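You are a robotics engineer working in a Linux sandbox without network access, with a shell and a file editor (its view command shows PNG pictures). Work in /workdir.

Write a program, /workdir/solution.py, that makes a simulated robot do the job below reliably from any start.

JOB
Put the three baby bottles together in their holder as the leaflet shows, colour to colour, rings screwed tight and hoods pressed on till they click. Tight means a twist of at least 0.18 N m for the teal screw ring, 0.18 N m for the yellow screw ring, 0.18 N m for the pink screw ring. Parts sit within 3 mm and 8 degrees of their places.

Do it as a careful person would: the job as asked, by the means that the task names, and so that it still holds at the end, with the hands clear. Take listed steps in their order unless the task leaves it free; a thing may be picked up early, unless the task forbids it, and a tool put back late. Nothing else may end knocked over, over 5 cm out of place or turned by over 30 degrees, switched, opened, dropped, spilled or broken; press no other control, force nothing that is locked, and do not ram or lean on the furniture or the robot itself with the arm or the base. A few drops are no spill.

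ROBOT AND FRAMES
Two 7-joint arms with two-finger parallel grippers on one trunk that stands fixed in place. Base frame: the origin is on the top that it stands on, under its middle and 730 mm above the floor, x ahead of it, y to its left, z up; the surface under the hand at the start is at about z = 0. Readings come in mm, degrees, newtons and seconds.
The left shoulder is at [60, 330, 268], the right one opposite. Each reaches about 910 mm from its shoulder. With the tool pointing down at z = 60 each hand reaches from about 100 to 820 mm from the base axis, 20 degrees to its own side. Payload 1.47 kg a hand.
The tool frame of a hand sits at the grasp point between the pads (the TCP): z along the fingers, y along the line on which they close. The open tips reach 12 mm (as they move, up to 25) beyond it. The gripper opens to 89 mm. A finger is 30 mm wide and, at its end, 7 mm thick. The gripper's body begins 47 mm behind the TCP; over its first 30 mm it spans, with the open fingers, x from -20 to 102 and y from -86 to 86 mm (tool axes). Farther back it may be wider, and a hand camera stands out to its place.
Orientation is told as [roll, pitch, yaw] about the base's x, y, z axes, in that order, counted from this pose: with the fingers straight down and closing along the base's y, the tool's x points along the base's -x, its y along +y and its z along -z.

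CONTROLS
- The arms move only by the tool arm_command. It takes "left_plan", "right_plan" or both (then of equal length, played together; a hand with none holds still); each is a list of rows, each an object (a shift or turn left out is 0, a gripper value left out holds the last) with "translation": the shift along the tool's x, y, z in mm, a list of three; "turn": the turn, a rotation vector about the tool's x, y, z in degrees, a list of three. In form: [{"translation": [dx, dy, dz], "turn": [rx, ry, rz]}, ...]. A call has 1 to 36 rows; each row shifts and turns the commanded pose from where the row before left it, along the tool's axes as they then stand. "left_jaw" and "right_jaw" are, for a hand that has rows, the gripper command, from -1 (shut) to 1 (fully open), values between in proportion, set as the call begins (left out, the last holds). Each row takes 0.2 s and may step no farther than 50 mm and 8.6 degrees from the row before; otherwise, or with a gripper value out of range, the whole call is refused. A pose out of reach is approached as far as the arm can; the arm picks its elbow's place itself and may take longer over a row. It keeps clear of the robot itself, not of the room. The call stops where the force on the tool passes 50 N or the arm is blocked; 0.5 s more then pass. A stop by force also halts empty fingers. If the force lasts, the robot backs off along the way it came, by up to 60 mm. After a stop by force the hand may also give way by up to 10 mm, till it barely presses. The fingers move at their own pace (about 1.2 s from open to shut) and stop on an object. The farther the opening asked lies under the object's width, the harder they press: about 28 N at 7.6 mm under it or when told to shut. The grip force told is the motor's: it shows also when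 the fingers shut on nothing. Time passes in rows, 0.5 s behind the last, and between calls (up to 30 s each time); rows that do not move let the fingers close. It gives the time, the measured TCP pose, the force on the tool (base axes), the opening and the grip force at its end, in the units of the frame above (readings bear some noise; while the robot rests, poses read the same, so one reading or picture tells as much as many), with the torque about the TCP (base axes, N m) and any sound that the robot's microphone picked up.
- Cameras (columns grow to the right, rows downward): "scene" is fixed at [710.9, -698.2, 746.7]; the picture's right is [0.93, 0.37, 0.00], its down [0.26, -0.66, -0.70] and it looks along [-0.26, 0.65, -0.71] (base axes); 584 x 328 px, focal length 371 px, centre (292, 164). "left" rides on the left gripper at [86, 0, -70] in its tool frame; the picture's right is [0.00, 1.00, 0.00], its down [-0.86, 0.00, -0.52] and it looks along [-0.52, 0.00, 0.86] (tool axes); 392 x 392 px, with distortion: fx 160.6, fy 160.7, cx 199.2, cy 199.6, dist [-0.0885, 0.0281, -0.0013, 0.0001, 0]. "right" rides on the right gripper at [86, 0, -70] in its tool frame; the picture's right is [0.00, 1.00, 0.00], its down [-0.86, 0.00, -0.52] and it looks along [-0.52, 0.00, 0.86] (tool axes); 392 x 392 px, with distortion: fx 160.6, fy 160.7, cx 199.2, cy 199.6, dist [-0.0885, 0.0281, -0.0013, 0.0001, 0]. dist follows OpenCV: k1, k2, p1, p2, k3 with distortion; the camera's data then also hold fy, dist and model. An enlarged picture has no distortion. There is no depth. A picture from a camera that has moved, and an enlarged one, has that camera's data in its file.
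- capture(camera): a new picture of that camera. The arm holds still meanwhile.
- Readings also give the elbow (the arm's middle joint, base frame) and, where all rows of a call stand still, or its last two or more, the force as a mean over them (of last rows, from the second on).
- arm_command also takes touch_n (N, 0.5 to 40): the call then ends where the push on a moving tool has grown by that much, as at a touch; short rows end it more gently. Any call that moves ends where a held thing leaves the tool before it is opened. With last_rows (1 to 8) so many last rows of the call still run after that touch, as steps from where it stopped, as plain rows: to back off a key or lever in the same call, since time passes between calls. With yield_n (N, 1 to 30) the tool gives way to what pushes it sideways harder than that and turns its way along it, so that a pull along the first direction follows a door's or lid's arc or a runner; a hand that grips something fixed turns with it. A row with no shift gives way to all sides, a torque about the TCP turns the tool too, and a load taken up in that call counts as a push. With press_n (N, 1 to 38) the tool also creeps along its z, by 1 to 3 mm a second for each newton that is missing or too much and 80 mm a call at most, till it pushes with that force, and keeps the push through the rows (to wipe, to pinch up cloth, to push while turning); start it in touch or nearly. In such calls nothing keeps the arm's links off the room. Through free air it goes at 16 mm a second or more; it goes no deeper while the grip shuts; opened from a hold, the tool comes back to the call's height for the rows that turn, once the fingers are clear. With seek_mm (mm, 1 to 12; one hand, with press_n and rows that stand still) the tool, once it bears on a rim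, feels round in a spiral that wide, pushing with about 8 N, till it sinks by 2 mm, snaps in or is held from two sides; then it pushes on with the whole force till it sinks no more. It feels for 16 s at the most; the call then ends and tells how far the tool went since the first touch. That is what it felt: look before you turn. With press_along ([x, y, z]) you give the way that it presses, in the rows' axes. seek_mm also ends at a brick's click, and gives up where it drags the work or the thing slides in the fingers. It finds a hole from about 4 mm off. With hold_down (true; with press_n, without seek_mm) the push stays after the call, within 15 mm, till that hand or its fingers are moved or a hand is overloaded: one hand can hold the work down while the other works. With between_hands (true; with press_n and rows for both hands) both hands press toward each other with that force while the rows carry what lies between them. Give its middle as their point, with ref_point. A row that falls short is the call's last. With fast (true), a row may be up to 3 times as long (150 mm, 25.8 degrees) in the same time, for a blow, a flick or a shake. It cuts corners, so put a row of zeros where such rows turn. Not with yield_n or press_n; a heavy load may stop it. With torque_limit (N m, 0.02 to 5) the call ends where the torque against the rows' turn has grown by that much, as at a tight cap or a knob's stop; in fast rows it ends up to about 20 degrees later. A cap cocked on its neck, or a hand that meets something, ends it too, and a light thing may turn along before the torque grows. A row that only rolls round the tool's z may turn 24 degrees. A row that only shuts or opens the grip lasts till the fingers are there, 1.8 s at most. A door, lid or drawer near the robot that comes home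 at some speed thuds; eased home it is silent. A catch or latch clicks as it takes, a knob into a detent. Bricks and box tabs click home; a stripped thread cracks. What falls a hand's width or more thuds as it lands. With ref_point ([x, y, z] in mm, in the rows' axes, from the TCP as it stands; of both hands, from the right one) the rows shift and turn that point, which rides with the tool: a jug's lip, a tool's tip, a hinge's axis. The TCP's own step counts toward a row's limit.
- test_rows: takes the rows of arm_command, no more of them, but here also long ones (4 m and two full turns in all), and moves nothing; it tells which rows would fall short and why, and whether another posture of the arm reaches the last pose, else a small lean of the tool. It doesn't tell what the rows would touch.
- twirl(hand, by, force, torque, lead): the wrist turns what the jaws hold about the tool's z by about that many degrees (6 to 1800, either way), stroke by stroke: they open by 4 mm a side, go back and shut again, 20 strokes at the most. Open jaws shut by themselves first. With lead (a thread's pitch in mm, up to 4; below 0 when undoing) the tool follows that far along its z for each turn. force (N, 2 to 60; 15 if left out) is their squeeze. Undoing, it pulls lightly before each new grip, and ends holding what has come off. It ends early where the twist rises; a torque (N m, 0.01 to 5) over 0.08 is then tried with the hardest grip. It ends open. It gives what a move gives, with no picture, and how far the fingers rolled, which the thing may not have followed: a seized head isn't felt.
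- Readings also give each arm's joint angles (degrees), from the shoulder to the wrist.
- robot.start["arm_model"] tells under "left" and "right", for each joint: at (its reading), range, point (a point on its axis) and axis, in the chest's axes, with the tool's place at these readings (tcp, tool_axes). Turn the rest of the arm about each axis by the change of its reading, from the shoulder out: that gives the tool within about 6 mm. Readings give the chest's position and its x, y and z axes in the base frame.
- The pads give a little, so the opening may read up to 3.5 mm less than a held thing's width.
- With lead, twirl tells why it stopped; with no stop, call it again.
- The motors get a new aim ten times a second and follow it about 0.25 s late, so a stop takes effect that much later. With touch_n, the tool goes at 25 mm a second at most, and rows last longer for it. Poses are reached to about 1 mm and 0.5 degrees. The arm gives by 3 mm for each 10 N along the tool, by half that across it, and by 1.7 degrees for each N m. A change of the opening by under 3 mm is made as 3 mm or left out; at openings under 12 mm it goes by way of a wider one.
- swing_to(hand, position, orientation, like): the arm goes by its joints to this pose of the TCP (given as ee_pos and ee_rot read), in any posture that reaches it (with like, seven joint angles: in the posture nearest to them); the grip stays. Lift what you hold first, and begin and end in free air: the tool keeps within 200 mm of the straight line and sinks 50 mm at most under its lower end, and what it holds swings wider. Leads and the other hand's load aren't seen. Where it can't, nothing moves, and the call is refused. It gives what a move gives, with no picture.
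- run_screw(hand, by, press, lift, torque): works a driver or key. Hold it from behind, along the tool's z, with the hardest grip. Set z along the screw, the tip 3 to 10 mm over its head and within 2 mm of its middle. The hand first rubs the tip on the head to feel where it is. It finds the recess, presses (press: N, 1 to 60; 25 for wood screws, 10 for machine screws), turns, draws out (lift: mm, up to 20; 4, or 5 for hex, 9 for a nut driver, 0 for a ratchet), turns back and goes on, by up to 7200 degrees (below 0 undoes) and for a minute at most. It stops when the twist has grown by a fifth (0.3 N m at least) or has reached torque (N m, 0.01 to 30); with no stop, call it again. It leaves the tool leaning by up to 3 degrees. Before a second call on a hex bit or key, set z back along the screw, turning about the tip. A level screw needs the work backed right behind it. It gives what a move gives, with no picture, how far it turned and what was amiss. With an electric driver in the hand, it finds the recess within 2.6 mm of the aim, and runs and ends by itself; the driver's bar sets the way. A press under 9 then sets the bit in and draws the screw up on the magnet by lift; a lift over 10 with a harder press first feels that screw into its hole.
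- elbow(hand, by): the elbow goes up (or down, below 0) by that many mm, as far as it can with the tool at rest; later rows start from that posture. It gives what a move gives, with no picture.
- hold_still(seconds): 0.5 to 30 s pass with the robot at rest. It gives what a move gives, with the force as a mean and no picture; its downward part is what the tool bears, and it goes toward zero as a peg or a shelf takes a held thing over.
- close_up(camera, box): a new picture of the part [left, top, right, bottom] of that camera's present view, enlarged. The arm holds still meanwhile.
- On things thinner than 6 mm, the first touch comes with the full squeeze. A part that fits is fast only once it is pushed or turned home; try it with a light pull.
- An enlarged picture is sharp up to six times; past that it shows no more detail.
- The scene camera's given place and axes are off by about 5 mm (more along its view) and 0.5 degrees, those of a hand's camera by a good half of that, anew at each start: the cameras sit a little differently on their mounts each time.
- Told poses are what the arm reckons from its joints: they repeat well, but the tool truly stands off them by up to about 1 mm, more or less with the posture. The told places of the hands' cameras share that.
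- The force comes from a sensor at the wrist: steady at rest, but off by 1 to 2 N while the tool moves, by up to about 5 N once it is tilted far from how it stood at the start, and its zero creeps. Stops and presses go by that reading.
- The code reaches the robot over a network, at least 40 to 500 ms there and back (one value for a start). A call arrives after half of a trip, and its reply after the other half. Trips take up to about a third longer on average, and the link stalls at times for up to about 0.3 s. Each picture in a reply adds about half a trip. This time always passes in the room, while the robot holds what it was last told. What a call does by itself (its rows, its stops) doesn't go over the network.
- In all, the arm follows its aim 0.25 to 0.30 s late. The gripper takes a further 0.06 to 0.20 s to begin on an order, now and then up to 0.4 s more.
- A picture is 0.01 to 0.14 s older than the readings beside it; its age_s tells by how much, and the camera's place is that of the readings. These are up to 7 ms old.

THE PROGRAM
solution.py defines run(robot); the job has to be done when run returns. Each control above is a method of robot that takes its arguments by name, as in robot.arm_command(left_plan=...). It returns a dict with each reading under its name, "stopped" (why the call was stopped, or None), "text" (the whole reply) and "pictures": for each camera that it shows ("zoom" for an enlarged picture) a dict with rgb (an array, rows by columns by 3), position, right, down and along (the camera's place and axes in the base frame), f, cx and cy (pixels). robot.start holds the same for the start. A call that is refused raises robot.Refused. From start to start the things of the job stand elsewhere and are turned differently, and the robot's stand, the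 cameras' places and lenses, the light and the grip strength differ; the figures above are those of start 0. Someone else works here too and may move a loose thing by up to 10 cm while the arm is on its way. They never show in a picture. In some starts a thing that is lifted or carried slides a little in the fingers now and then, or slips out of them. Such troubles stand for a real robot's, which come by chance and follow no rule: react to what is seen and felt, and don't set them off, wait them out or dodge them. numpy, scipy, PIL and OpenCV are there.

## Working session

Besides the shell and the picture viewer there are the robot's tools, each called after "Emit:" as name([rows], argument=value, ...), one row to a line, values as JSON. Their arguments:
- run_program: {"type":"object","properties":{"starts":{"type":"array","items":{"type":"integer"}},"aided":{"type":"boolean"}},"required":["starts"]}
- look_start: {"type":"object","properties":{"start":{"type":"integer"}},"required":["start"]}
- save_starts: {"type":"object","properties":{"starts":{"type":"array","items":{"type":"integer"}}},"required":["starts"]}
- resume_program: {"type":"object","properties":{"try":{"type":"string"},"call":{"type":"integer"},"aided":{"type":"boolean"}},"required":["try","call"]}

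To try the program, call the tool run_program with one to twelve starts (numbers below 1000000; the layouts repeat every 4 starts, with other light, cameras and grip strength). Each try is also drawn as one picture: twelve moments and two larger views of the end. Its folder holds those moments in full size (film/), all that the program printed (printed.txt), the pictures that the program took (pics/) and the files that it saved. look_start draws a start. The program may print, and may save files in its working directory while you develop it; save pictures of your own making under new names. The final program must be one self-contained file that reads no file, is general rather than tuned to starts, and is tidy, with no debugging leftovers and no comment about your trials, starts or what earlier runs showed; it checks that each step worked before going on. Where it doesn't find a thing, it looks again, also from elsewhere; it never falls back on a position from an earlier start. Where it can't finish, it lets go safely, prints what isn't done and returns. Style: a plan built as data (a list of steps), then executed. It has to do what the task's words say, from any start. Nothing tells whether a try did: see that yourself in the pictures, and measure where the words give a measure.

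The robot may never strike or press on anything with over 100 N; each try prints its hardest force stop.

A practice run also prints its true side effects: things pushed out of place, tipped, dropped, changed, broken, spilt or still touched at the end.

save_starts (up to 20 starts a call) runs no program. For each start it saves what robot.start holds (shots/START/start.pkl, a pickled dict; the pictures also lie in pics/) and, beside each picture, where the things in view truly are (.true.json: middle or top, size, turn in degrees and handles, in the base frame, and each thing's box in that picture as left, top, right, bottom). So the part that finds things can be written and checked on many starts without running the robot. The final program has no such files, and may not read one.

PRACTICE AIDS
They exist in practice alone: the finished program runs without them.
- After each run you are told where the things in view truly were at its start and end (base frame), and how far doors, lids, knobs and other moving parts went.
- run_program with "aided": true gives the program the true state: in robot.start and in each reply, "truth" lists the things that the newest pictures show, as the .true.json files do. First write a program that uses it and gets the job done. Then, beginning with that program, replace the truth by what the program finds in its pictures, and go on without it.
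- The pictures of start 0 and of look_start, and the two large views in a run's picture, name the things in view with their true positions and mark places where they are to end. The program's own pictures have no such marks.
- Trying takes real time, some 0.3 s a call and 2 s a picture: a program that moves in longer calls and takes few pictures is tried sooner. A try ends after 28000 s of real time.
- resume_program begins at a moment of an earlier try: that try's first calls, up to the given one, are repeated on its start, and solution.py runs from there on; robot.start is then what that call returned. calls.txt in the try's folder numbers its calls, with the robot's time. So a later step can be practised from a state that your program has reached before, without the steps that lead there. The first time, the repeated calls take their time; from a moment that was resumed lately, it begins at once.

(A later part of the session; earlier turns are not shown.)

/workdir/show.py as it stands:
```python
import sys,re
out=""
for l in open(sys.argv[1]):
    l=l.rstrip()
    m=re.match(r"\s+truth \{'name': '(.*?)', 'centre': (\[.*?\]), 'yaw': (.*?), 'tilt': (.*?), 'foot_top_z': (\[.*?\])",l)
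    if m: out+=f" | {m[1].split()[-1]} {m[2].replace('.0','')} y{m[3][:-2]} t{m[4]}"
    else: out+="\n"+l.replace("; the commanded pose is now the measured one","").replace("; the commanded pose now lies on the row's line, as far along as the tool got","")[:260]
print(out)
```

```bash
cd /workdir; ls -lt e*.py | head; for f in e7.py e8.py e10.py e11.py e12.py; do echo "== $f"; cat $f; done
```

```text
-rw-r--r-- 1 agent agent  687 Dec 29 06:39 e13.py
-rw-r--r-- 1 agent agent 1441 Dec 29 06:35 e12.py
-rw-r--r-- 1 agent agent 1697 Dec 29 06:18 e11.py
-rw-r--r-- 1 agent agent  407 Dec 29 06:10 e10.py
-rw-r--r-- 1 agent agent 1884 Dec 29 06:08 e9.py
-rw-r--r-- 1 agent agent  772 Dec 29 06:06 e8.py
-rw-r--r-- 1 agent agent 1147 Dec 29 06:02 e7.py
-rw-r--r-- 1 agent agent  570 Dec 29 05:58 e6.py
-rw-r--r-- 1 agent agent  408 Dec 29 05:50 e5.py
-rw-r--r-- 1 agent agent 1000 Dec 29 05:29 e4.py
== e7.py
def tilted(heading,lean): return upright(heading)@Rot.from_euler("y",lean,degrees=True).as_matrix()
def J(b): print("   J",b.last["left_joint angles"],b.last["left_elbow"],b.last["right_joint angles"],b.last["right_elbow"]); print("   T",[l for l in b.last["text"].split("\n") if "reach" in l or "clear" in l])
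def run(robot):
    b = Bot(robot); h="left"; g="right"
    J(b); b.say(g)
    b.go(h,b.aim[h][0]+[0,0,90],jaw=66); b.sync(h)
    b.fly(h,[431.5,17,220],-155); J(b)
    b.fly(g,[560,-200,260],0,jaw=72); J(b)
    R=tilted(0,-55); c=np.array([431.5,17.5,66]); p=c-12*R[:,2]
    b.go(g,p-90*R[:,2]+[0,-60,40],R); J(b)
    b.go(g,p-70*R[:,2],R); J(b)
    b.cap("scene"); b.cap("right")
    b.go(g,p,R,step=10,touch_n=8); J(b)
    b.cap("scene"); b.cap("right"); b.cap("left")
    b.jaw(g,44)
    b.tell("yellow screw","yellow vent","holder")
    b.go(h,[431.5,17.5,160]); J(b)
    b.go(h,[431.5,17.5,127],step=8,touch_n=8); J(b)
    b.look("scene",[431,17,100],120,"two")
    b.jaw(h,44); b.say(g)
    for i in range(10):
        b.cmd(h,[{"turn":[0,0,3]}]*2+[Z]*2); b.say(h,"turn"); b.say(g); b.tell("yellow screw","yellow vent")
    J(b)
== e8.py
def tilted(heading,lean): return upright(heading)@Rot.from_euler("y",lean,degrees=True).as_matrix()
def snap(b,cam,name):
    pic=b.cap(cam); pickle.dump((pic,{k:v for k,v in b.last.items() if k!="pictures"},b.truth),open(name+".pkl","wb"))
    for t in b.truth:
        if "leaf" in t["name"] or "board" in t["name"]: print(name,t)
def run(robot):
    b = Bot(robot)
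    pickle.dump(robot.start,open("start.pkl","wb"))
    b.fly("left",[450,450,400],20); b.fly("right",[450,-100,400],0)
    b.go("right",[450,-100,400],tilted(0,-25)); snap(b,"right","a"); snap(b,"scene","as")
    b.go("right",[480,-100,400],tilted(-50,-35)); snap(b,"right","b")
    b.fly("right",[450,-400,400],0)
    b.go("left",[480,150,400],tilted(50,-35)); snap(b,"left","c"); snap(b,"scene","cs")
== e10.py
def run(robot):
    b = Bot(robot); h="left"
    b.go(h,b.aim[h][0]+[0,0,40]); b.sync(h)
    settle(b,h,[431.5,17,138],upright(0))
    b.jaw(h,30)
    b.cmd(h,[Z]*8,press_n=12); b.say(h,"press")
    for P,n in ((12,5),(25,5),(38,8)):
        for i in range(n):
            r=b.cmd(h,[{"turn":[0,0,4]}]*3+[Z]*2,press_n=P,hold_down=True); b.say(h,f"turn {P}")
            b.tell("yellow screw","yellow vent")
== e11.py
def J(b): print("   J",b.last["left_joint angles"],b.last["right_joint angles"],[l for l in b.last["text"].split("\n") if "reach" in l or "clear" in l or "robot" in l])
def sw(b,h,p,R,like=None):
    try:
        b.last=b.r.swing_to(hand=h,position=[float(x) for x in p],orientation=rpy(R).tolist(),**({"like":[float(x) for x in like]} if like is not None else {})); b.sync(h); b.say(h,"swing"); print("  want",np.round(like,1)); J(b)
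    except b.r.Refused as e: print("refused",e)
def run(robot):
    b = Bot(robot); h="left"; g="right"
    d=pickle.load(open("/workdir/shots/1/start.pkl","rb")) if "arm_model" not in robot.start else robot.start
    A={k:Arm(d,k) for k in SH}
    def post(k,p,R,j1): return postures(A[k],k,np.array(p,float),R,np.array([j1]))[0]
    b.go(h,b.aim[h][0]+[0,0,90],jaw=62); b.sync(h); J(b)
    Rt=tilted(12,-3); pt=np.array([431.5,17,138])
    sw(b,h,pt+[30,0,150],Rt,post(h,pt+[30,0,150],Rt,35))
    b.jaw(g,72)
    R=tilted(180,-52); c=np.array([431.5,17.5,66]); p=c-13*R[:,2]
    p1=p+[-20,-100,200]; R1=tilted(150,-30); sw(b,g,p1,R1,post(g,p1,R1,40))
    p1=p+[-25,0,80]; sw(b,g,p1,R,post(g,p1,R,52))
    b.go(g,p+[-12,0,20],R,step=15,touch_n=8); J(b)
    b.go(g,p,R,step=6,touch_n=8); J(b)
    b.cap("right"); b.jaw(g,44)
    b.tell("yellow screw","yellow vent","holder")
    b.go(h,pt+[0,0,40]); J(b)
    b.go(h,pt,step=8,touch_n=8); J(b)
    b.look("scene",[431,17,100],120,"two")
    b.jaw(h,30); b.say(g)
    for k in range(5):
        for i in range(4):
            p0,Ra=b.aim[h]; b.go(h,p0,Rot.from_euler("z",-6,degrees=True).as_matrix()@Ra,still=2); b.say(g); b.tell("yellow screw","yellow vent")
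        J(b); b.jaw(h,60); b.go(h,pt,Rt); b.jaw(h,30)
== e12.py
def J(b): print("   J",b.last["left_joint angles"],b.last["right_joint angles"],[l for l in b.last["text"].split("\n") if "reach" in l or "clear" in l or "robot" in l])
def run(robot):
    b = Bot(robot); h="left"; g="right"
    b.jaw(h,62); b.go(h,[431.5,17,220],upright(0)); b.go(h,[528,318,220])
    b.jaw(g,72); b.go(g,b.aim[g][0]+[-12,0,20]); b.go(g,b.aim[g][0]+[-13,0,100]); b.go(g,[400,-100,290],tilted(150,-30)); J(b); b.go(g,[450,-250,300],tilted(100,0)); J(b)
    b.fly(h,[528,318,130],0,jaw=70)
    settle(b,h,[528,318,56],upright(0),step=20)
    for w in (50,46,42,38): b.jaw(h,w)
    b.tell("yellow bottle hood")
    b.go(h,[528,318,230]); b.look(h,[528,318,210],45,"inhand")
    b.go(h,[432.7,17,230]); settle(b,h,[432.7,17,208],upright(0)); b.tell("yellow")
    b.go(h,[432.7,17,150],step=3,touch_n=4); b.tell("yellow"); b.look("scene",[431,17,120],80,"touch")
    for P in (8,14):
        b.cmd(h,[Z]*5,press_n=P); b.say(h,f"press {P}"); b.tell("yellow bottle hood"); print(b.last["text"][-300:])
    b.jaw(h,68); b.go(h,[432.7,17,230]); b.sync(h); b.jaw(h,0); settle(b,h,[432.7,17,200],upright(0))
    b.go(h,[432.7,17,175],step=3,touch_n=3); b.tell("yellow")
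    for i in range(12):
        r=b.go(h,b.aim[h][0]-[0,0,1.2],still=2); b.tell("yellow bottle hood")
        if r["left_wrist_force"][2]>42 or r["stopped"]: break
    b.look("scene",[431,17,120],80,"pressed")
    b.go(h,[432.7,17,230]); b.tell("yellow","holder")
```

```bash
cd /workdir; python3 show.py runs/018_start1/printed.txt | cut -c1-230 | head -70; ls runs/018_start1 runs/018_start1/pics | head -30
```

```text
[192.9] l go [430.7  18.3 199.1]: p [430.4, 18.4, 199.5] r [0.1, -0.1, 179.9] F [0.5, 0.1, -0.1] M [0.0, 0.03, -0.01] w 62.3 g 0.1
   J [18.7, 4.7, 21.8, 116.6, -1.9, 59.1, 41.4] [4.6, -15.7, 2.5, 127.9, 0.8, 67.7, 6.7] []
[194.5] l swing: p [461.9, 17.0, 288.3] r [0.0, -3.0, -168.0] F [0.2, 0.2, -0.3] M [-0.05, 0.02, 0.01] w 62.3 g 0.1
  want [35.   7.5  2.1 97.5  2.  76.9 48.6]
   J [34.7, 7.6, 2.4, 97.4, 2.0, 76.9, 48.5] [4.6, -15.7, 2.5, 127.9, 0.8, 67.7, 6.7] []
[196.9] r jaw 72: p [449.7, -280.4, 259.7] r [-0.1, 0.0, 179.9] F [-0.5, 0.1, 0.7] M [-0.01, -0.07, -0.01] w 71.8 g 0.1
[200.0] r swing: p [401.4, -82.6, 273.9] r [0.0, -30.2, -29.9] F [-0.6, 0.2, 0.4] M [0.0, -0.04, -0.01] w 71.8 g 0.0
  want [ 40.  -16.2   9.1 130.9 -30.6  62.5 -87.3]
   J [34.6, 7.6, 2.5, 97.4, 2.0, 76.9, 48.5] [39.3, -16.2, 9.8, 131.1, -30.7, 62.2, -87.3] []
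[202.2] r swing: p [396.2, 17.6, 154.3] r [-0.3, -51.9, 0.1] F [-0.5, 0.2, 0.4] M [-0.01, -0.01, -0.06] w 71.8 g 0.1
  want [ 52.    1.1   7.4 139.9 -83.7  43.1 -52.5]
   J [34.6, 7.6, 2.5, 97.4, 2.0, 76.9, 48.5] [45.4, 1.2, 14.0, 139.8, -83.4, 43.4, -52.9] []
[205.7] r go [409.3  17.5  94. ]: p [409.9, 17.2, 93.4] r [0.2, -52.2, 0.1] F [-0.1, 0.0, 0.4] M [0.0, 0.03, -0.06] w 71.8 g 0.0
   J [34.6, 7.6, 2.5, 97.4, 2.0, 76.9, 48.5] [49.6, 11.7, 8.0, 137.5, -95.4, 43.1, -40.4] []
[207.7] r go [421.3  17.5  74. ]: p [421.2, 17.4, 73.9] r [0.2, -52.2, 0.1] F [0.1, 0.3, 0.9] M [-0.01, 0.11, -0.06] w 71.8 g 0.1
   J [34.6, 7.6, 2.5, 97.4, 2.0, 76.9, 48.5] [48.9, 15.9, 7.2, 135.5, -99.2, 42.9, -37.3] []
[210.7] r jaw 44: p [421.0, 17.4, 74.2] r [0.2, -52.2, 0.1] F [-0.2, -0.3, 0.7] M [0.03, 0.03, -0.01] w 52.1 g 27.3 | holder [431, 17, 26] y91 t0 | bottle [433, 17, 63] y62 t0 | ring [433, 17, 112] y61 t0
[213.0] l go [431.5  17.  178. ]: p [431.8, 16.7, 178.3] r [0.0, -3.0, -168.1] F [0.4, 0.1, 0.3] M [-0.02, 0.04, 0.01] w 62.3 g 0.0
   J [35.4, 7.4, 3.9, 116.1, 2.1, 58.4, 50.1] [49.0, 15.8, 7.2, 135.5, -99.1, 42.9, -37.3] []
[215.6] l go [431.5  17.  138. ]: p [431.6, 17.0, 138.0] r [0.0, -3.0, -168.1] F [0.4, 0.3, -0.1] M [-0.06, 0.03, 0.01] w 62.3 g 0.1
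   J [35.3, 10.6, 4.0, 119.2, 2.0, 52.1, 50.0] [49.0, 15.8, 7.2, 135.5, -99.1, 42.9, -37.3] []
[218.9] l jaw 30: p [431.6, 17.2, 138.4] r [0.0, -3.0, -168.1] F [0.3, 0.8, 0.2] M [0.0, 0.06, 0.02] w 46.4 g 27.8
[218.9] r : p [421.0, 17.3, 74.2] r [0.3, -52.2, 0.0] F [-0.1, -0.4, 1.2] M [0.06, 0.1, -0.01] w 52.1 g 27.6
[220.5] l go [431.5  17.  138. ]: p [431.6, 17.3, 138.4] r [-0.1, -3.0, -174.0] F [0.4, 0.8, -0.1] M [-0.06, 0.05, 0.05] w 46.4 g 28.1
[220.5] r : p [421.0, 17.3, 74.2] r [0.3, -52.2, 0.0] F [0.0, -0.3, 0.9] M [0.04, 0.08, -0.07] w 52.1 g 27.2 | bottle [433, 17, 63] y62 t0 | ring [433, 17, 112] y55 t0
[222.9] l go [431.5  17.  138. ]: p [431.5, 17.4, 138.3] r [-0.1, -3.0, -180.0] F [0.5, 1.1, 0.0] M [-0.08, 0.01, 0.04] w 46.4 g 28.3
[222.9] r : p [421.0, 17.3, 74.2] r [0.3, -52.2, 0.0] F [-0.3, -0.6, 0.8] M [0.06, 0.03, -0.04] w 52.1 g 27.1 | bottle [433, 17, 63] y62 t0 | ring [433, 17, 111] y49 t0
[225.2] l go [431.5  17.  138. ]: p [431.6, 17.5, 138.3] r [0.0, -3.0, 174.1] F [0.2, 0.4, 0.0] M [-0.03, 0.03, 0.04] w 46.4 g 27.6
[225.2] r : p [421.0, 17.3, 74.2] r [0.2, -52.2, 0.0] F [-0.2, -0.2, 1.0] M [0.02, 0.07, -0.08] w 52.1 g 27.4 | bottle [433, 17, 63] y62 t0 | ring [433, 17, 111] y43 t0
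[227.4] l go [431.5  17.  138. ]: p [431.6, 17.5, 138.3] r [-0.1, -3.0, 168.2] F [0.5, 0.8, 0.0] M [-0.06, 0.06, 0.03] w 46.4 g 27.4
[227.4] r : p [420.9, 17.3, 74.2] r [0.3, -52.2, 0.0] F [0.0, -0.6, 0.8] M [0.06, 0.06, -0.03] w 52.1 g 27.3 | bottle [433, 17, 63] y62 t0 | ring [433, 17, 111] y37 t0
   J [33.6, 11.0, 6.2, 118.4, 0.2, 53.3, 27.8] [49.0, 15.8, 7.2, 135.6, -99.1, 42.9, -37.2] []
[229.7] l jaw 60: p [431.4, 17.3, 138.2] r [-0.1, -3.0, 168.2] F [0.4, 0.0, -0.1] M [-0.01, 0.05, 0.02] w 60.4 g 0.0
[231.5] l go [431.5  17.  138. ]: p [431.5, 16.8, 138.2] r [0.0, -2.9, -167.9] F [0.3, 0.1, 0.1] M [-0.02, 0.03, 0.01] w 60.4 g 0.0
[233.3] l jaw 30: p [431.4, 17.0, 138.2] r [-0.1, -3.0, -168.0] F [0.2, 1.0, 0.7] M [0.0, 0.06, 0.03] w 46.7 g 27.8
[234.9] l go [431.5  17.  138. ]: p [431.3, 17.0, 138.1] r [-0.1, -2.9, -173.8] F [0.5, 1.0, 0.3] M [-0.05, 0.05, 0.05] w 46.7 g 28.2
[234.9] r : p [421.0, 17.3, 74.2] r [0.3, -52.2, 0.0] F [-0.1, -1.2, 0.9] M [0.09, 0.05, 0.0] w 52.1 g 27.0 | bottle [433, 17, 63] y62 t0 | ring [433, 17, 111] y32 t0
[237.2] l go [431.5  17.  138. ]: p [431.3, 17.2, 138.1] r [-0.1, -3.0, -179.8] F [0.1, 0.8, 0.2] M [-0.02, 0.0, 0.03] w 46.7 g 27.5
[237.2] r : p [421.0, 17.3, 74.2] r [0.3, -52.2, 0.0] F [-0.2, -0.9, 0.9] M [0.07, 0.05, -0.04] w 52.1 g 27.1 | bottle [433, 17, 63] y62 t0 | ring [433, 17, 111] y26 t0
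[239.4] l go [431.5  17.  138. ]: p [431.3, 17.4, 138.0] r [-0.1, -3.0, 174.1] F [0.3, 0.7, -0.2] M [-0.05, 0.04, 0.03] w 46.7 g 27.6
[239.4] r : p [421.0, 17.3, 74.2] r [0.3, -52.2, 0.0] F [-0.2, -0.8, 1.1] M [0.07, 0.07, -0.03] w 52.1 g 27.3 | bottle [433, 17, 63] y62 t0 | ring [433, 17, 111] y19 t0
[241.7] l go [431.5  17.  138. ]: p [431.3, 17.5, 138.0] r [-0.1, -2.9, 168.3] F [0.6, 1.0, 0.1] M [-0.09, 0.06, 0.04] w 46.7 g 28.2
[241.7] r : p [421.0, 17.3, 74.2] r [0.3, -52.2, 0.0] F [-0.2, -0.6, 0.8] M [0.05, 0.04, -0.06] w 52.1 g 26.3 | bottle [433, 17, 63] y62 t0 | ring [433, 17, 111] y14 t0
   J [33.3, 11.0, 6.6, 118.5, 0.0, 53.2, 28.0] [49.0, 15.8, 7.2, 135.5, -99.1, 42.9, -37.2] []
[244.0] l jaw 60: p [431.2, 17.2, 138.0] r [-0.1, -2.9, 167.8] F [0.2, 0.3, 0.0] M [-0.06, 0.02, 0.0] w 60.0 g 0.0
[245.8] l go [431.5  17.  138. ]: p [431.1, 16.8, 138.1] r [-0.1, -3.0, -168.0] F [0.0, 0.4, -0.2] M [-0.06, -0.01, 0.03] w 60.0 g 0.1
[247.6] l jaw 30: p [431.4, 17.1, 138.2] r [-0.2, -3.0, -168.1] F [-0.1, 0.7, 0.3] M [-0.01, -0.01, 0.02] w 47.1 g 27.6
[249.2] l go [431.5  17.  138. ]: p [431.3, 17.1, 138.2] r [-0.2, -3.0, -173.7] F [0.6, 0.8, -0.1] M [-0.05, 0.05, 0.04] w 47.1 g 28.3
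[249.2] r : p [421.0, 17.3, 74.2] r [0.2, -52.2, 0.0] F [-0.4, -0.7, 1.2] M [0.06, 0.06, -0.03] w 52.1 g 27.1 | bottle [433, 17, 63] y62 t0 | ring [433, 17, 111] y8 t0
[251.5] l go [431.5  17.  138. ]: p [431.3, 17.3, 138.1] r [-0.2, -3.0, -179.9] F [-0.2, 0.7, 0.1] M [-0.07, -0.03, 0.04] w 47.1 g 28.6
[251.5] r : p [421.0, 17.3, 74.2] r [0.2, -52.2, 0.0] F [0.0, -0.3, 1.2] M [0.02, 0.1, -0.07] w 52.1 g 26.8 | bottle [433, 17, 63] y62 t0 | ring [433, 17, 111] y2 t0
[253.8] l go [431.5  17.  138. ]: p [431.2, 17.1, 138.1] r [-0.2, -3.0, 174.2] F [0.4, 0.5, 0.2] M [-0.04, 0.02, 0.09] w 47.1 g 27.8
[253.8] r : p [421.0, 17.3, 74.2] r [0.2, -52.2, -0.1] F [-0.3, -0.7, 1.1] M [0.06, 0.06, -0.08] w 52.1 g 27.2 | bottle [433, 17, 63] y62 t0 | ring [433, 17, 111] y-4 t0
[256.1] l go [431.5  17.  138. ]: p [431.2, 17.1, 138.0] r [-0.2, -2.9, 168.3] F [0.5, 0.5, -0.2] M [-0.02, 0.01, 0.16] w 47.1 g 28.0
[256.1] r : p [421.0, 17.3, 74.2] r [0.2, -52.2, -0.2] F [-0.5, -0.6, 1.1] M [0.05, 0.04, -0.17] w 52.1 g 26.9 | bottle [433, 17, 63] y62 t0 | ring [433, 17, 111] y-10 t0
   J [32.9, 11.0, 7.0, 118.5, -0.1, 53.3, 28.1] [49.0, 15.9, 7.2, 135.5, -98.8, 43.1, -37.3] []
[258.3] l jaw 60: p [431.1, 17.1, 138.0] r [-0.2, -2.9, 168.3] F [0.2, 0.1, -0.3] M [-0.01, 0.01, 0.01] w 60.0 g 0.1
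[259.9] l go [431.5  17.  138. ]: p [431.3, 16.3, 138.0] r [-0.2, -2.9, -167.8] F [0.0, 0.1, -0.2] M [-0.02, -0.02, 0.02] w 60.0 g 0.1
[261.7] l jaw 30: p [431.0, 17.1, 138.0] r [-0.2, -3.0, -167.9] F [0.0, 0.6, 0.2] M [-0.03, 0.02, 0.02] w 46.7 g 27.8
[263.3] l go [431.5  17.  138. ]: p [431.0, 17.2, 138.0] r [-0.2, -3.0, -173.4] F [0.1, 0.2, 0.4] M [0.0, 0.04, 0.25] w 46.7 g 27.7
[263.3] r : p [421.0, 17.3, 74.2] r [0.2, -52.2, -0.3] F [-0.2, -0.3, 1.0] M [0.05, 0.04, -0.23] w 52.1 g 27.7 | bottle [433, 17, 63] y62 t0 | ring [433, 17, 111] y-15 t0
[265.6] l go [431.5  17.  138. ]: p [431.0, 17.3, 138.0] r [-0.2, -3.0, -179.4] F [0.3, 0.5, 0.1] M [-0.05, 0.07, 0.3] w 46.7 g 27.8
[265.6] r : p [421.0, 17.3, 74.2] r [0.3, -52.2, -0.4] F [-0.2, -0.2, 1.2] M [0.05, 0.06, -0.3] w 52.1 g 26.9 | bottle [433, 17, 63] y62 t0 | ring [433, 17, 111] y-21 t0
[267.9] l go [431.5  17.  138. ]: p [431.0, 17.4, 137.9] r [-0.2, -3.0, 174.5] F [0.5, 0.8, 0.0] M [-0.07, 0.05, 0.33] w 46.7 g 27.7
[267.9] r : p [421.0, 17.2, 74.2] r [0.3, -52.2, -0.5] F [-0.6, -0.5, 1.3] M [0.06, 0.02, -0.33] w 52.1 g 27.2 | bottle [433, 17, 63] y62 t0 | ring [433, 17, 111] y-27 t0
[270.2] l go [431.5  17.  138. ]: p [430.9, 17.5, 137.9] r [-0.2, -3.0, 168.7] F [-0.1, 0.9, 0.3] M [-0.01, 0.0, 0.22] w 46.0 g 27.9
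[270.2] r : p [421.0, 17.1, 74.2] r [0.3, -52.2, -0.3] F [-0.4, -1.1, 1.2] M [0.06, 0.03, -0.23] w 52.1 g 26.8 | bottle [433, 17, 63] y62 t0 | ring [433, 17, 111] y-29 t0
   J [32.7, 11.0, 7.3, 118.4, -0.2, 53.3, 28.6] [49.0, 15.9, 7.2, 135.5, -98.7, 43.1, -37.3] []
[272.2] l jaw 60: p [431.5, 16.6, 137.9] r [-0.2, -3.0, 168.1] F [0.0, 0.3, 0.0] M [-0.04, -0.02, 0.01] w 60.0 g 0.1
runs/018_start1:
calls.txt
film
film.png
pics
printed.txt
solution.py
two.pkl
two.png

runs/018_start1/pics:
157_right.json
157_right.png
160_scene.json
160_scene.png
163_scene.json
163_scene.png
164_zoom.json
164_zoom.png
167_scene.json
167_scene.png
169_scene.json
169_scene.png
171_scene.json
171_scene.png
173_scene.json
173_scene.png
178_scene.json
178_scene.png
180_scene.json
```

```bash
cd /workdir; for r in 007 008 009 010 011 012; do echo "=== $r"; sed -n '/^def run/,$p' runs/${r}_start1/solution.py; done | cut -c1-220
```

```text
=== 007
def run(robot):
    b = Bot(robot)
    H=np.array([431,17.])
    def move(h,name,p,zg,wopen,wshut,zrim,zend,touch=4):
        b.fly(h,[p[0],p[1],230],0,jaw=wopen)
        b.fly(h,[p[0],p[1],zg+10],0)
        b.go(h,[p[0],p[1],zg],step=4)
        b.jaw(h,wshut)
        b.fly(h,[p[0],p[1],zrim+15],0)
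        b.fly(h,[H[0],H[1],zrim+15],0)
        b.look(h,b.pose(h)[0]-[0,0,30],50,name+"_over")
        b.go(h,[H[0],H[1],zend],step=3,touch_n=touch)
        b.look(h,b.pose(h)[0]-[0,0,30],50,name+"_down")
    def leave(h,name,wopen):
        b.jaw(h,wopen)
        b.fly(h,[H[0],H[1],230],0)
        b.look(h,[H[0],H[1],110],50,name+"_left")
        b.tell(name)
    move("right","bottle",[380,-368],85,70,44,125,80); leave("right","yellow vented",70)
    move("right","vent",[489,-282],92,56,33,195,115); leave("right","vent",56)
    b.fly("right",[450,-280,260],0)
    move("left","nipple",[354,232],38.5,50,24,150,130); leave("left","nipple",50)
    move("left","ring",[439,232],35,68,44,185,115)
=== 008
def run(robot):
    b = Bot(robot); h="left"
    b.say(h)
    for i in range(6):
        p=b.aim[h][0]
        b.go(h,p-[0,0,2],step=3,still=2)
        if b.last[h+"_wrist_force"][2]>10: break
    b.tell("yellow screw","yellow vent","nipple")
    b.look(h,b.pose(h)[0]-[0,0,30],50,"a")
    b.cmd(h,[Z]*5,press_n=8); b.say(h,"press")
    b.tell("yellow screw","yellow vent","nipple")
    b.look(h,b.pose(h)[0]-[0,0,30],50,"b")
    for i in range(4):
        b.cmd(h,[{"turn":[0,0,10]}]*3,press_n=8,torque_limit=0.25); b.say(h,"turn")
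        b.tell("yellow screw","yellow vent")
    b.look(h,b.pose(h)[0]-[0,0,30],50,"c")
    print(b.last["text"])
=== 009
def run(robot):
    b = Bot(robot); h="left"
    b.say(h)
    T=np.array([430.9,17.6])
    b.go(h,[*T,150],upright(0))
    for z in np.arange(147,120,-2):
        b.go(h,[*T,z],step=3,still=1)
        if b.last[h+"_wrist_force"][2]>5: break
    b.tell("yellow screw","yellow vent","nipple")
    b.look(h,b.pose(h)[0]-[0,0,30],50,"a")
    if b.pose(h)[0][2]>139: return
    for i in range(8):
        b.cmd(h,[{"turn":[0,0,10]}]*2,press_n=6,torque_limit=0.25); b.say(h,"turn")
        b.tell("yellow screw","yellow vent")
    b.look(h,b.pose(h)[0]-[0,0,30],50,"c")
=== 010
def run(robot):
    b = Bot(robot); h="left"
    b.say(h)
    T=np.array([430.9,17.6])
    for z in (165,160,155,150,146,143):
        e=b.pose(h)[0]-b.aim[h][0]
        b.go(h,[*(T-e[:2]*(z<165)),z],upright(0))
    b.go(h,b.aim[h][0]-[0,0,6],step=1.5,touch_n=2)
    b.tell("yellow screw","yellow vent","nipple")
    for rad in (1.0,1.5,2.0):
        p=b.aim[h][0]; R=b.aim[h][1]
        poses=[(p+rad*np.array([np.cos(a),np.sin(a),0]),R) for a in np.radians(np.arange(0,720,60))]+[(p,R)]
        b.path(h,poses,press_n=3,what="wiggle")
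        b.tell("yellow screw","yellow vent","nipple")
    b.look(h,b.pose(h)[0]-[0,0,30],50,"a")
    if b.pose(h)[0][2]>139: return
    for i in range(6):
        b.cmd(h,[{"turn":[0,0,10]}]*2,press_n=6,torque_limit=0.25); b.say(h,"turn")
        b.tell("yellow screw","yellow vent")
    b.look(h,b.pose(h)[0]-[0,0,30],50,"c")
=== 011
def run(robot):
    b = Bot(robot); h="left"
    for k in range(5):
        b.jaw(h,62)
        b.cmd(h,[{"turn":[0,0,-20]}]*(6 if k==0 else 9)); b.say(h,"back")
        b.jaw(h,44)
        for i in range(3):
            r=b.cmd(h,[{"turn":[0,0,10]}]*6,press_n=8,torque_limit=0.25); b.say(h,"turn")
            b.tell("yellow screw","yellow vent")
            if r["stopped"]: break
        if r["stopped"]: break
    b.last=robot.hold_still(seconds=1); b.say(h,"hold")
    b.look(h,b.pose(h)[0]-[0,0,30],50,"c")
=== 012
def run(robot):
    b = Bot(robot); h="left"
    b.go(h,b.aim[h][0]+[0,0,20]); b.sync(h)
    settle(b,h,[431.5,17,127],upright(0))
    b.jaw(h,44)
    b.cmd(h,[Z]*8,press_n=8); b.say(h,"press")
    for P,n in ((8,14),(15,5),(25,5)):
        for i in range(n):
            r=b.cmd(h,[{"turn":[0,0,2.5]}]*4+[Z]*2,press_n=P,hold_down=True); b.say(h,f"turn {P}")
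            b.tell("yellow screw","yellow vent")
```

```bash
cd /workdir; python3 show.py runs/018_start1/printed.txt | cut -c1-230 | sed -n '70,90p'; python3 show.py runs/011_start1/printed.txt | cut -c1-230 | head -40
```

```text
[272.2] l jaw 60: p [431.5, 16.6, 137.9] r [-0.2, -3.0, 168.1] F [0.0, 0.3, 0.0] M [-0.04, -0.02, 0.01] w 60.0 g 0.1
[274.2] l go [431.5  17.  138. ]: p [431.2, 16.6, 138.1] r [0.0, -2.8, -167.9] F [0.3, 0.3, 0.2] M [-0.05, 0.03, 0.02] w 60.0 g 0.1
[276.0] l jaw 30: p [431.1, 17.2, 138.0] r [0.0, -2.8, -168.0] F [0.3, 0.8, 0.5] M [-0.06, 0.05, 0.03] w 46.4 g 27.4
[277.8] l go [431.5  17.  138. ]: p [431.5, 17.0, 138.0] r [0.0, -2.8, -172.6] F [0.9, -0.1, -0.1] M [-0.07, -0.01, 0.72] w 46.7 g 27.9
[277.8] r : p [420.9, 17.2, 74.2] r [0.2, -52.3, -1.1] F [-1.0, 1.3, 1.1] M [-0.01, -0.04, -0.78] w 52.1 g 26.8 | bottle [433, 17, 63] y61 t0 | ring [433, 17, 111] y-30 t0
[280.0] l go [431.5  17.  138. ]: p [431.0, 17.0, 137.9] r [-0.1, -2.9, -178.9] F [-0.4, 0.6, 0.2] M [-0.04, 0.02, 0.58] w 47.1 g 27.9
[280.0] r : p [421.0, 17.1, 74.2] r [0.2, -52.2, -0.9] F [-0.3, 0.2, 1.4] M [0.0, 0.05, -0.63] w 52.1 g 27.4 | bottle [433, 17, 63] y61 t0 | ring [433, 17, 111] y-30 t0
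[282.3] l go [431.5  17.  138. ]: p [431.2, 17.2, 138.0] r [-0.1, -2.9, 174.6] F [0.1, 0.9, 0.5] M [-0.05, 0.05, 0.41] w 46.7 g 27.8
[282.3] r : p [421.0, 17.1, 74.2] r [0.2, -52.2, -0.6] F [-0.3, -0.5, 1.3] M [0.0, 0.0, -0.47] w 52.1 g 27.2 | bottle [433, 17, 63] y62 t0 | ring [433, 17, 111] y-29 t0
[284.6] l go [431.5  17.  138. ]: p [431.3, 17.5, 138.1] r [-0.1, -2.9, 168.2] F [0.5, 0.9, 0.6] M [-0.03, 0.04, 0.22] w 46.0 g 27.7
[284.6] r : p [421.0, 17.2, 74.2] r [0.2, -52.2, -0.3] F [-0.4, -1.1, 1.2] M [0.06, 0.0, -0.23] w 52.1 g 27.1 | bottle [433, 17, 63] y62 t0 | ring [433, 17, 111] y-29 t0
   J [32.3, 11.0, 7.7, 118.5, -0.2, 53.2, 28.2] [49.0, 15.9, 7.2, 135.5, -98.7, 43.1, -37.3] []
[286.9] l jaw 60: p [431.2, 17.5, 138.0] r [-0.1, -2.9, 168.2] F [0.4, -0.1, 0.2] M [-0.01, 0.05, 0.01] w 60.0 g 0.1
[288.5] l go [431.5  17.  138. ]: p [431.6, 17.4, 138.1] r [-0.1, -2.9, -167.9] F [0.1, -0.1, -0.1] M [0.0, 0.0, 0.01] w 60.0 g 0.0
[290.3] l jaw 30: p [431.6, 17.3, 138.1] r [0.0, -2.9, -168.1] F [0.4, -0.5, 0.0] M [-0.03, 0.01, 0.01] w 46.4 g 28.1

[142.8] l jaw 62: p [432.2, 17.3, 131.9] r [0.0, 0.1, 60.2] F [0.2, 0.4, 0.4] M [-0.07, 0.01, 0.0] w 61.6 g 0.1
[145.0] l back: p [431.3, 18.4, 128.2] r [0.2, 0.0, -179.8] F [0.5, 0.3, 0.1] M [-0.05, 0.06, -0.01] w 61.6 g 0.0
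[146.6] l jaw 44: p [431.4, 18.3, 128.6] r [0.2, 0.0, 180.0] F [0.4, 0.1, 0.6] M [-0.04, 0.04, -0.01] w 52.8 g 22.9
[148.8] l turn: p [432.5, 17.5, 127.9] r [-0.1, 0.0, 120.3] F [-0.3, 1.5, 7.3] M [0.03, -0.04, 0.01] w 52.8 g 22.7 | bottle [433, 17, 63] y78 t1 | ring [433, 16, 116] y-179 t1
[151.7] l turn: p [433.1, 17.3, 127.3] r [-0.3, 0.1, 60.0] F [0.0, 1.4, 8.7] M [-0.11, -0.01, 0.01] w 52.8 g 22.7 | bottle [433, 17, 63] y76 t0 | ring [433, 16, 115] y121 t1
[154.6] l turn: p [432.8, 16.3, 126.8] r [-0.3, -0.3, 0.0] F [2.0, -0.8, 6.0] M [-0.21, 0.0, 0.04] w 52.8 g 23.1 | bottle [432, 17, 63] y74 t0 | ring [432, 16, 115] y61 t1
[157.3] l jaw 62: p [432.7, 16.5, 126.8] r [-0.3, -0.2, 0.0] F [0.4, 0.3, -0.1] M [-0.05, 0.05, 0.0] w 61.9 g 0.2
[160.1] l back: p [430.5, 18.1, 121.8] r [0.0, -0.2, 180.0] F [0.2, 0.4, 0.0] M [-0.07, 0.02, 0.01] w 61.9 g 0.2
[162.5] l jaw 44: p [430.8, 18.1, 122.2] r [-0.1, -0.2, -180.0] F [0.1, 0.0, 0.0] M [-0.02, -0.01, 0.0] w 52.8 g 27.4
[164.7] l turn: p [432.3, 17.7, 121.5] r [-0.3, 0.2, 120.4] F [-0.5, 1.7, 7.1] M [0.13, 0.06, 0.02] w 52.8 g 27.3 | bottle [433, 17, 63] y72 t1 | ring [433, 16, 114] y1 t1
[167.6] l turn: p [433.1, 17.4, 120.9] r [-0.3, 0.2, 60.0] F [0.6, 0.5, 6.3] M [-0.11, -0.04, 0.04] w 52.8 g 27.4 | bottle [433, 16, 63] y70 t1 | ring [432, 16, 114] y-59 t1
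[170.5] l turn: p [432.8, 16.1, 120.7] r [-0.2, -0.1, 0.0] F [1.5, 0.6, 6.5] M [-0.09, -0.02, 0.03] w 52.8 g 27.5 | bottle [432, 16, 63] y68 t1 | ring [431, 16, 113] y-119 t1
[173.0] l jaw 62: p [432.6, 16.4, 120.6] r [-0.4, -0.1, -0.2] F [-0.1, 0.5, -0.3] M [-0.09, -0.03, 0.0] w 62.3 g 0.0
[175.9] l back: p [430.7, 17.7, 116.1] r [0.1, -0.2, -179.9] F [0.0, 0.5, -0.4] M [-0.08, 0.01, 0.0] w 62.3 g 0.1
[178.1] l jaw 44: p [430.8, 17.8, 116.1] r [0.1, -0.2, -179.9] F [0.3, 0.1, -0.2] M [-0.03, 0.03, 0.0] w 52.4 g 27.7
[180.3] l turn: p [432.6, 17.4, 115.1] r [-0.2, 0.2, 120.2] F [-0.6, 1.3, 6.7] M [0.05, 0.02, 0.03] w 52.4 g 27.8 | bottle [433, 16, 63] y65 t1 | ring [434, 16, 113] y-179 t1
[183.2] l turn: p [432.9, 16.8, 114.7] r [-0.4, 0.1, 60.3] F [0.2, 1.8, 10.4] M [-0.15, 0.13, 0.03] w 52.4 g 27.5 | bottle [433, 16, 63] y63 t1 | ring [432, 15, 112] y121 t1
[186.1] l turn: p [433.1, 16.1, 114.1] r [-0.5, -0.1, 0.1] F [0.8, -0.7, 8.4] M [-0.18, 0.12, 0.04] w 52.4 g 27.5 | bottle [432, 16, 63] y62 t1 | ring [432, 16, 112] y61 t1
[188.7] l jaw 62: p [433.0, 16.2, 114.2] r [-0.5, -0.1, 0.0] F [0.3, 0.3, 0.2] M [-0.05, 0.02, 0.0] w 62.3 g 0.0
[191.5] l back: p [430.6, 18.3, 109.2] r [0.1, -0.4, -179.8] F [-0.1, 0.2, 0.2] M [-0.02, -0.04, 0.0] w 62.3 g 0.0
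[193.7] l jaw 44: p [430.8, 17.5, 109.9] r [0.1, -0.3, 180.0] F [0.1, -0.2, 0.2] M [0.03, -0.01, 0.0] w 52.4 g 27.1
[196.2] l turn: p [431.9, 18.0, 109.9] r [-0.2, -0.1, 138.5] F [-0.3, 0.1, 0.2] M [-0.08, 0.04, 0.0] w 52.4 g 27.1 stopped in row 5 (left hand): the torque grew by the amount asked | bottle [433, 18, 63] y21 t1 | ring [433, 17, 11
[198.9] l hold: p [432.2, 18.1, 109.8] r [-0.3, -0.1, 138.5] F [0.0, 0.3, 0.1] M [-0.1, 0.01, 0.0] w 52.4 g 27.2
```

```bash
cd /workdir; python3 show.py runs/020_start1/printed.txt | cut -c1-260 | tail -32; python3 show.py runs/021_start1/printed.txt | cut -c1-330 | head -30; python3 show.py runs/010_start1/printed.txt | cut -c1-260 | sed -n 7,14p
```

```text
right_joint angles: [36.5, -16.8, -21.7, 121.1, -6.4, 74.8, -82.5]
right_elbow: [41.0, -367.9, 563.1]
left joints allow a turn about the tool's z of: [220.0, -130.0]
chest position: [0.1, 0.0, 267.8]
chest axes: [[1.0, 0.0, 0.0001], [0.0, 1.0, 0.0], [-0.0001, 0.0, 1.0]]
[339.3] l press 14: p [433.6, 14.7, 160.5] r [0.2, 0.1, 179.9] F [-2.6, 1.4, 13.2] M [0.18, 0.17, 0.02] w 53.6 g 27.3 | hood [434, 15, 137] y1 t0
: 71.8
right_grasp_force: 0.3
right_joint angles: [36.5, -16.8, -21.7, 121.1, -6.4, 74.8, -82.5]
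right_elbow: [41.0, -367.9, 563.1]
left joints allow a turn about the tool's z of: [220.0, -130.0]
chest position: [0.1, 0.0, 267.8]
chest axes: [[1.0, 0.0, 0.0002], [0.0, 1.0, 0.0], [-0.0002, 0.0, 1.0]]
[342.4] l jaw 68: p [433.7, 15.1, 160.9] r [0.1, 0.1, 179.9] F [0.3, 0.3, 0.2] M [-0.04, 0.03, 0.02] w 67.6 g 0.0
[343.8] l go [432.7  17.  230. ]: p [431.5, 19.2, 221.3] r [0.1, 0.1, 179.9] F [0.2, 0.2, -0.3] M [-0.02, 0.01, 0.0] w 67.6 g 0.0
[346.0] l jaw 0: p [431.9, 18.9, 221.3] r [0.1, 0.1, 179.9] F [0.2, 0.2, -0.3] M [-0.01, 0.02, 0.01] w 0.0 g 20.4
[347.2] l go [432.7  17.  200. ]: p [433.2, 16.1, 200.2] r [0.0, -0.1, 179.9] F [0.2, 0.4, -0.5] M [-0.05, 0.01, 0.01] w 0.0 g 20.4
[348.4] l go [432.7  17.  200. ]: p [432.4, 16.9, 199.9] r [0.0, -0.1, 179.9] F [-0.2, 0.3, 0.1] M [-0.05, -0.03, 0.0] w 0.0 g 20.1
[350.9] l go [432.7  17.  175. ]: p [433.2, 16.3, 185.9] r [-0.1, -0.1, 179.9] F [0.3, 0.1, 0.9] M [0.0, 0.02, 0.01] w 0.0 g 22.7 stopped in row 8 (left hand): the force on the tool changed by as much as was asked | bottle [433, 16, 63] y64 t0 | ring [433, 16,
[353.1] l go [433.2  16.3 184.7]: p [433.2, 16.3, 185.8] r [0.0, -0.1, 179.9] F [0.2, 0.1, 2.6] M [0.0, 0.02, 0.01] w 0.0 g 22.1 | hood [433, 16, 138] y-3 t0
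[355.4] l go [433.2  16.3 183.5]: p [433.3, 16.3, 185.7] r [0.0, 0.0, 179.9] F [0.2, 0.3, 4.3] M [-0.02, 0.05, 0.01] w 0.0 g 22.2 | hood [433, 16, 138] y-3 t0
[357.7] l go [433.2  16.3 182.3]: p [433.3, 16.5, 185.6] r [0.1, 0.0, 179.9] F [0.3, 0.1, 5.6] M [-0.02, 0.05, 0.0] w 0.0 g 21.8 | hood [433, 16, 138] y-3 t0
[360.0] l go [433.2  16.3 181.1]: p [433.6, 16.1, 185.6] r [0.1, 0.1, 179.9] F [-0.4, 0.7, 8.4] M [-0.05, 0.05, 0.01] w 0.0 g 22.5 | hood [433, 15, 137] y-3 t0
[362.2] l go [433.2  16.3 179.9]: p [434.0, 15.9, 185.5] r [0.2, 0.1, 179.9] F [-0.9, 0.7, 10.1] M [0.01, 0.08, 0.0] w 0.0 g 22.3 | hood [434, 15, 137] y-3 t0
[364.5] l go [433.2  16.3 178.7]: p [434.0, 16.0, 185.4] r [0.2, 0.1, 179.9] F [-0.9, 0.6, 11.4] M [0.01, 0.09, 0.0] w 0.0 g 22.3 | hood [434, 15, 137] y-3 t0
[366.7] l go [433.2  16.3 177.5]: p [434.4, 15.2, 185.2] r [0.2, 0.1, 179.9] F [-1.5, 0.6, 12.6] M [-0.02, 0.16, 0.01] w 0.0 g 22.5 | hood [434, 15, 137] y-3 t1
[369.0] l go [433.2  16.3 176.3]: p [434.5, 15.1, 185.2] r [0.3, 0.1, 179.9] F [-1.7, 1.5, 14.7] M [-0.02, 0.19, 0.01] w 0.0 g 22.1 | hood [434, 15, 137] y-3 t1
[371.3] l go [433.2  16.3 175.1]: p [434.7, 14.8, 185.1] r [0.3, 0.1, 179.9] F [-2.1, 1.5, 16.2] M [0.01, 0.21, 0.01] w 0.0 g 21.8 | hood [434, 14, 137] y-3 t1
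[373.5] l go [433.2  16.3 173.9]: p [434.5, 15.0, 185.1] r [0.4, 0.2, 179.9] F [-2.0, 1.5, 17.4] M [-0.03, 0.19, 0.01] w 0.0 g 21.9 | hood [434, 15, 137] y-3 t1
[375.8] l go [433.2  16.3 172.7]: p [434.6, 14.8, 185.0] r [0.4, 0.2, 179.9] F [-2.2, 1.7, 19.1] M [-0.01, 0.22, 0.0] w 0.0 g 22.1 | hood [434, 14, 137] y-3 t1
[378.1] l go [433.2  16.3 171.5]: p [435.0, 13.8, 184.8] r [0.5, 0.3, 179.8] F [-3.5, 1.5, 21.7] M [0.0, 0.21, 0.01] w 0.0 g 22.0 | hood [435, 14, 137] y-3 t2
[381.6] l go [432.7  17.  230. ]: p [432.1, 17.8, 229.3] r [0.0, -0.1, 179.9] F [0.0, -0.1, 0.1] M [0.02, -0.02, 0.01] w 0.0 g 20.1 | holder [432, 17, 26] y91 t0 | bottle [433, 16, 63] y64 t0 | ring [433, 16, 111] y-27 t0 | hood [433, 16, 138] y-3 t0

[382.8] l go [433.   16.3 195. ]: p [432.7, 15.9, 196.0] r [-0.1, -0.1, 179.9] F [0.2, 0.3, -0.4] M [-0.04, 0.01, 0.01] w 0.0 g 19.7
[384.0] l go [433.   16.3 195. ]: p [433.8, 16.6, 194.4] r [-0.1, -0.1, 179.9] F [0.1, -0.1, -0.1] M [0.0, 0.01, 0.0] w 0.0 g 20.1
[385.2] l go [433.   16.3 195. ]: p [432.9, 15.7, 195.3] r [0.0, -0.1, 179.9] F [0.0, -0.2, -0.3] M [0.04, 0.0, 0.0] w 0.0 g 19.5
[387.1] l go [433.   16.3 175. ]: p [432.9, 16.0, 185.9] r [0.0, -0.1, 179.9] F [-0.1, 0.0, 0.2] M [-0.01, -0.02, -0.01] w 0.0 g 21.7 stopped in row 5 (left hand): the force on the tool changed by as much as was asked | bottle [433, 16, 63] y64 t0 | ring [433, 16, 111] y-27 t0 | hood [433, 16, 138] y-2 t0
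[390.5] l press 15: p [433.7, 15.3, 185.3] r [0.4, 0.3, 179.9] F [-1.3, 0.7, 14.6] M [0.01, 0.13, 0.0] w 0.0 g 22.3 | holder [432, 17, 26] y91 t0 | hood [434, 15, 137] y-3 t0
['time_s: 390.5', "left joints allow a turn about the tool's z of: [220.0, -130.0]"]
[393.7] l press 22: p [433.9, 14.5, 184.0] r [0.6, 0.3, 179.9] F [-3.1, 2.1, 22.0] M [0.05, 0.36, 0.0] w 0.0 g 22.1  {'heard': 'snap'} | holder [432, 17, 26] y91 t0 | hood [434, 14, 136] y-3 t1
['time_s: 393.7', "left joints allow a turn about the tool's z of: [220.0, -130.0]", 'heard: snap']
[397.0] l press 30: p [434.3, 14.0, 183.9] r [0.8, 0.4, 179.8] F [-4.7, 2.6, 31.0] M [0.06, 0.51, -0.02] w 0.0 g 21.8 | holder [432, 17, 26] y91 t0 | hood [435, 14, 136] y-3 t1
['time_s: 397.0', "left joints allow a turn about the tool's z of: [220.0, -130.0]"]
[400.3] l press 38: p [434.8, 13.3, 184.0] r [1.1, 0.4, 179.8] F [-6.0, 3.8, 39.6] M [0.06, 0.64, -0.02] w 0.0 g 22.3 | holder [432, 17, 26] y91 t0 | hood [435, 13, 136] y-3 t2
['time_s: 400.3', "left joints allow a turn about the tool's z of: [220.0, -130.0]"]
[404.1] l go [434.8  13.3 234. ]: p [430.3, 17.6, 207.5] r [0.2, -0.2, -179.7] F [-0.1, 0.1, -0.4] M [-0.01, -0.02, 0.01] w 0.0 g 20.3 | holder [433, 17, 26] y91 t0 | bottle [434, 16, 63] y64 t0 | ring [434, 16, 111] y-26 t0 | hood [434, 16, 137] y-2 t0
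[109.1] l go [430.7  18.4 146. ]: p [430.3, 17.1, 146.6] r [0.1, 0.1, -179.8] F [0.3, -0.1, -0.2] M [0.0, 0.03, -0.01] w 52.8 g 27.7
[110.3] l go [431.3  18.9 143. ]: p [431.4, 17.8, 143.2] r [0.1, 0.1, -179.8] F [0.3, 0.2, 0.1] M [-0.03, 0.03, -0.01] w 52.8 g 27.4
[112.1] l go [431.3  18.9 137. ]: p [430.7, 18.1, 137.3] r [0.1, 0.0, -179.8] F [0.3, 0.2, 0.0] M [-0.04, 0.03, 0.01] w 52.8 g 27.4 | nipple [431, 18, 135] y91 t0 | bottle [432, 17, 63] y91 t0 | nipple [353, 317, 29] y91 t0 | nipple [352, 402, 29] y91 t0 | rin
[116.3] l wiggle [431.3  18.9 137. ]: p [430.9, 18.0, 132.7] r [0.0, 0.1, -179.8] F [0.4, 1.2, 3.2] M [0.02, 0.05, 0.0] w 52.8 g 27.4 | nipple [431, 18, 135] y97 t0 | bottle [431, 18, 63] y91 t0 | nipple [353, 317, 29] y91 t0 | nipple [352, 402, 29] y91 t0 | r
[120.6] l wiggle [430.9  18.  132.7]: p [430.8, 18.0, 132.8] r [-0.2, -0.1, -179.9] F [0.0, 0.9, 2.9] M [0.05, 0.05, 0.0] w 52.8 g 27.4 | nipple [431, 18, 135] y97 t0 | bottle [431, 18, 63] y91 t0 | nipple [353, 317, 29] y91 t0 | nipple [352, 402, 29] y91 t0 |
[124.9] l wiggle [430.8  18.  132.8]: p [430.5, 18.1, 132.7] r [-0.1, -0.1, -179.8] F [0.5, 0.6, 1.2] M [0.01, 0.03, -0.01] w 52.8 g 27.7 | nipple [431, 18, 135] y97 t0 | bottle [431, 18, 63] y91 t0 | nipple [353, 317, 29] y91 t0 | nipple [352, 402, 29] y91 t0
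[128.4] l turn: p [431.9, 16.7, 132.5] r [0.1, 0.2, 160.0] F [-0.9, 1.0, 7.0] M [0.04, 0.11, 0.01] w 52.8 g 27.4 | bottle [432, 16, 63] y85 t0 | ring [433, 16, 117] y-20 t0
[130.5] l turn: p [432.0, 16.8, 132.4] r [0.0, 0.3, 140.3] F [0.0, 0.0, 5.9] M [-0.14, 0.07, 0.01] w 52.8 g 27.4 | bottle [433, 16, 63] y84 t0 | ring [433, 16, 116] y-39 t0
```

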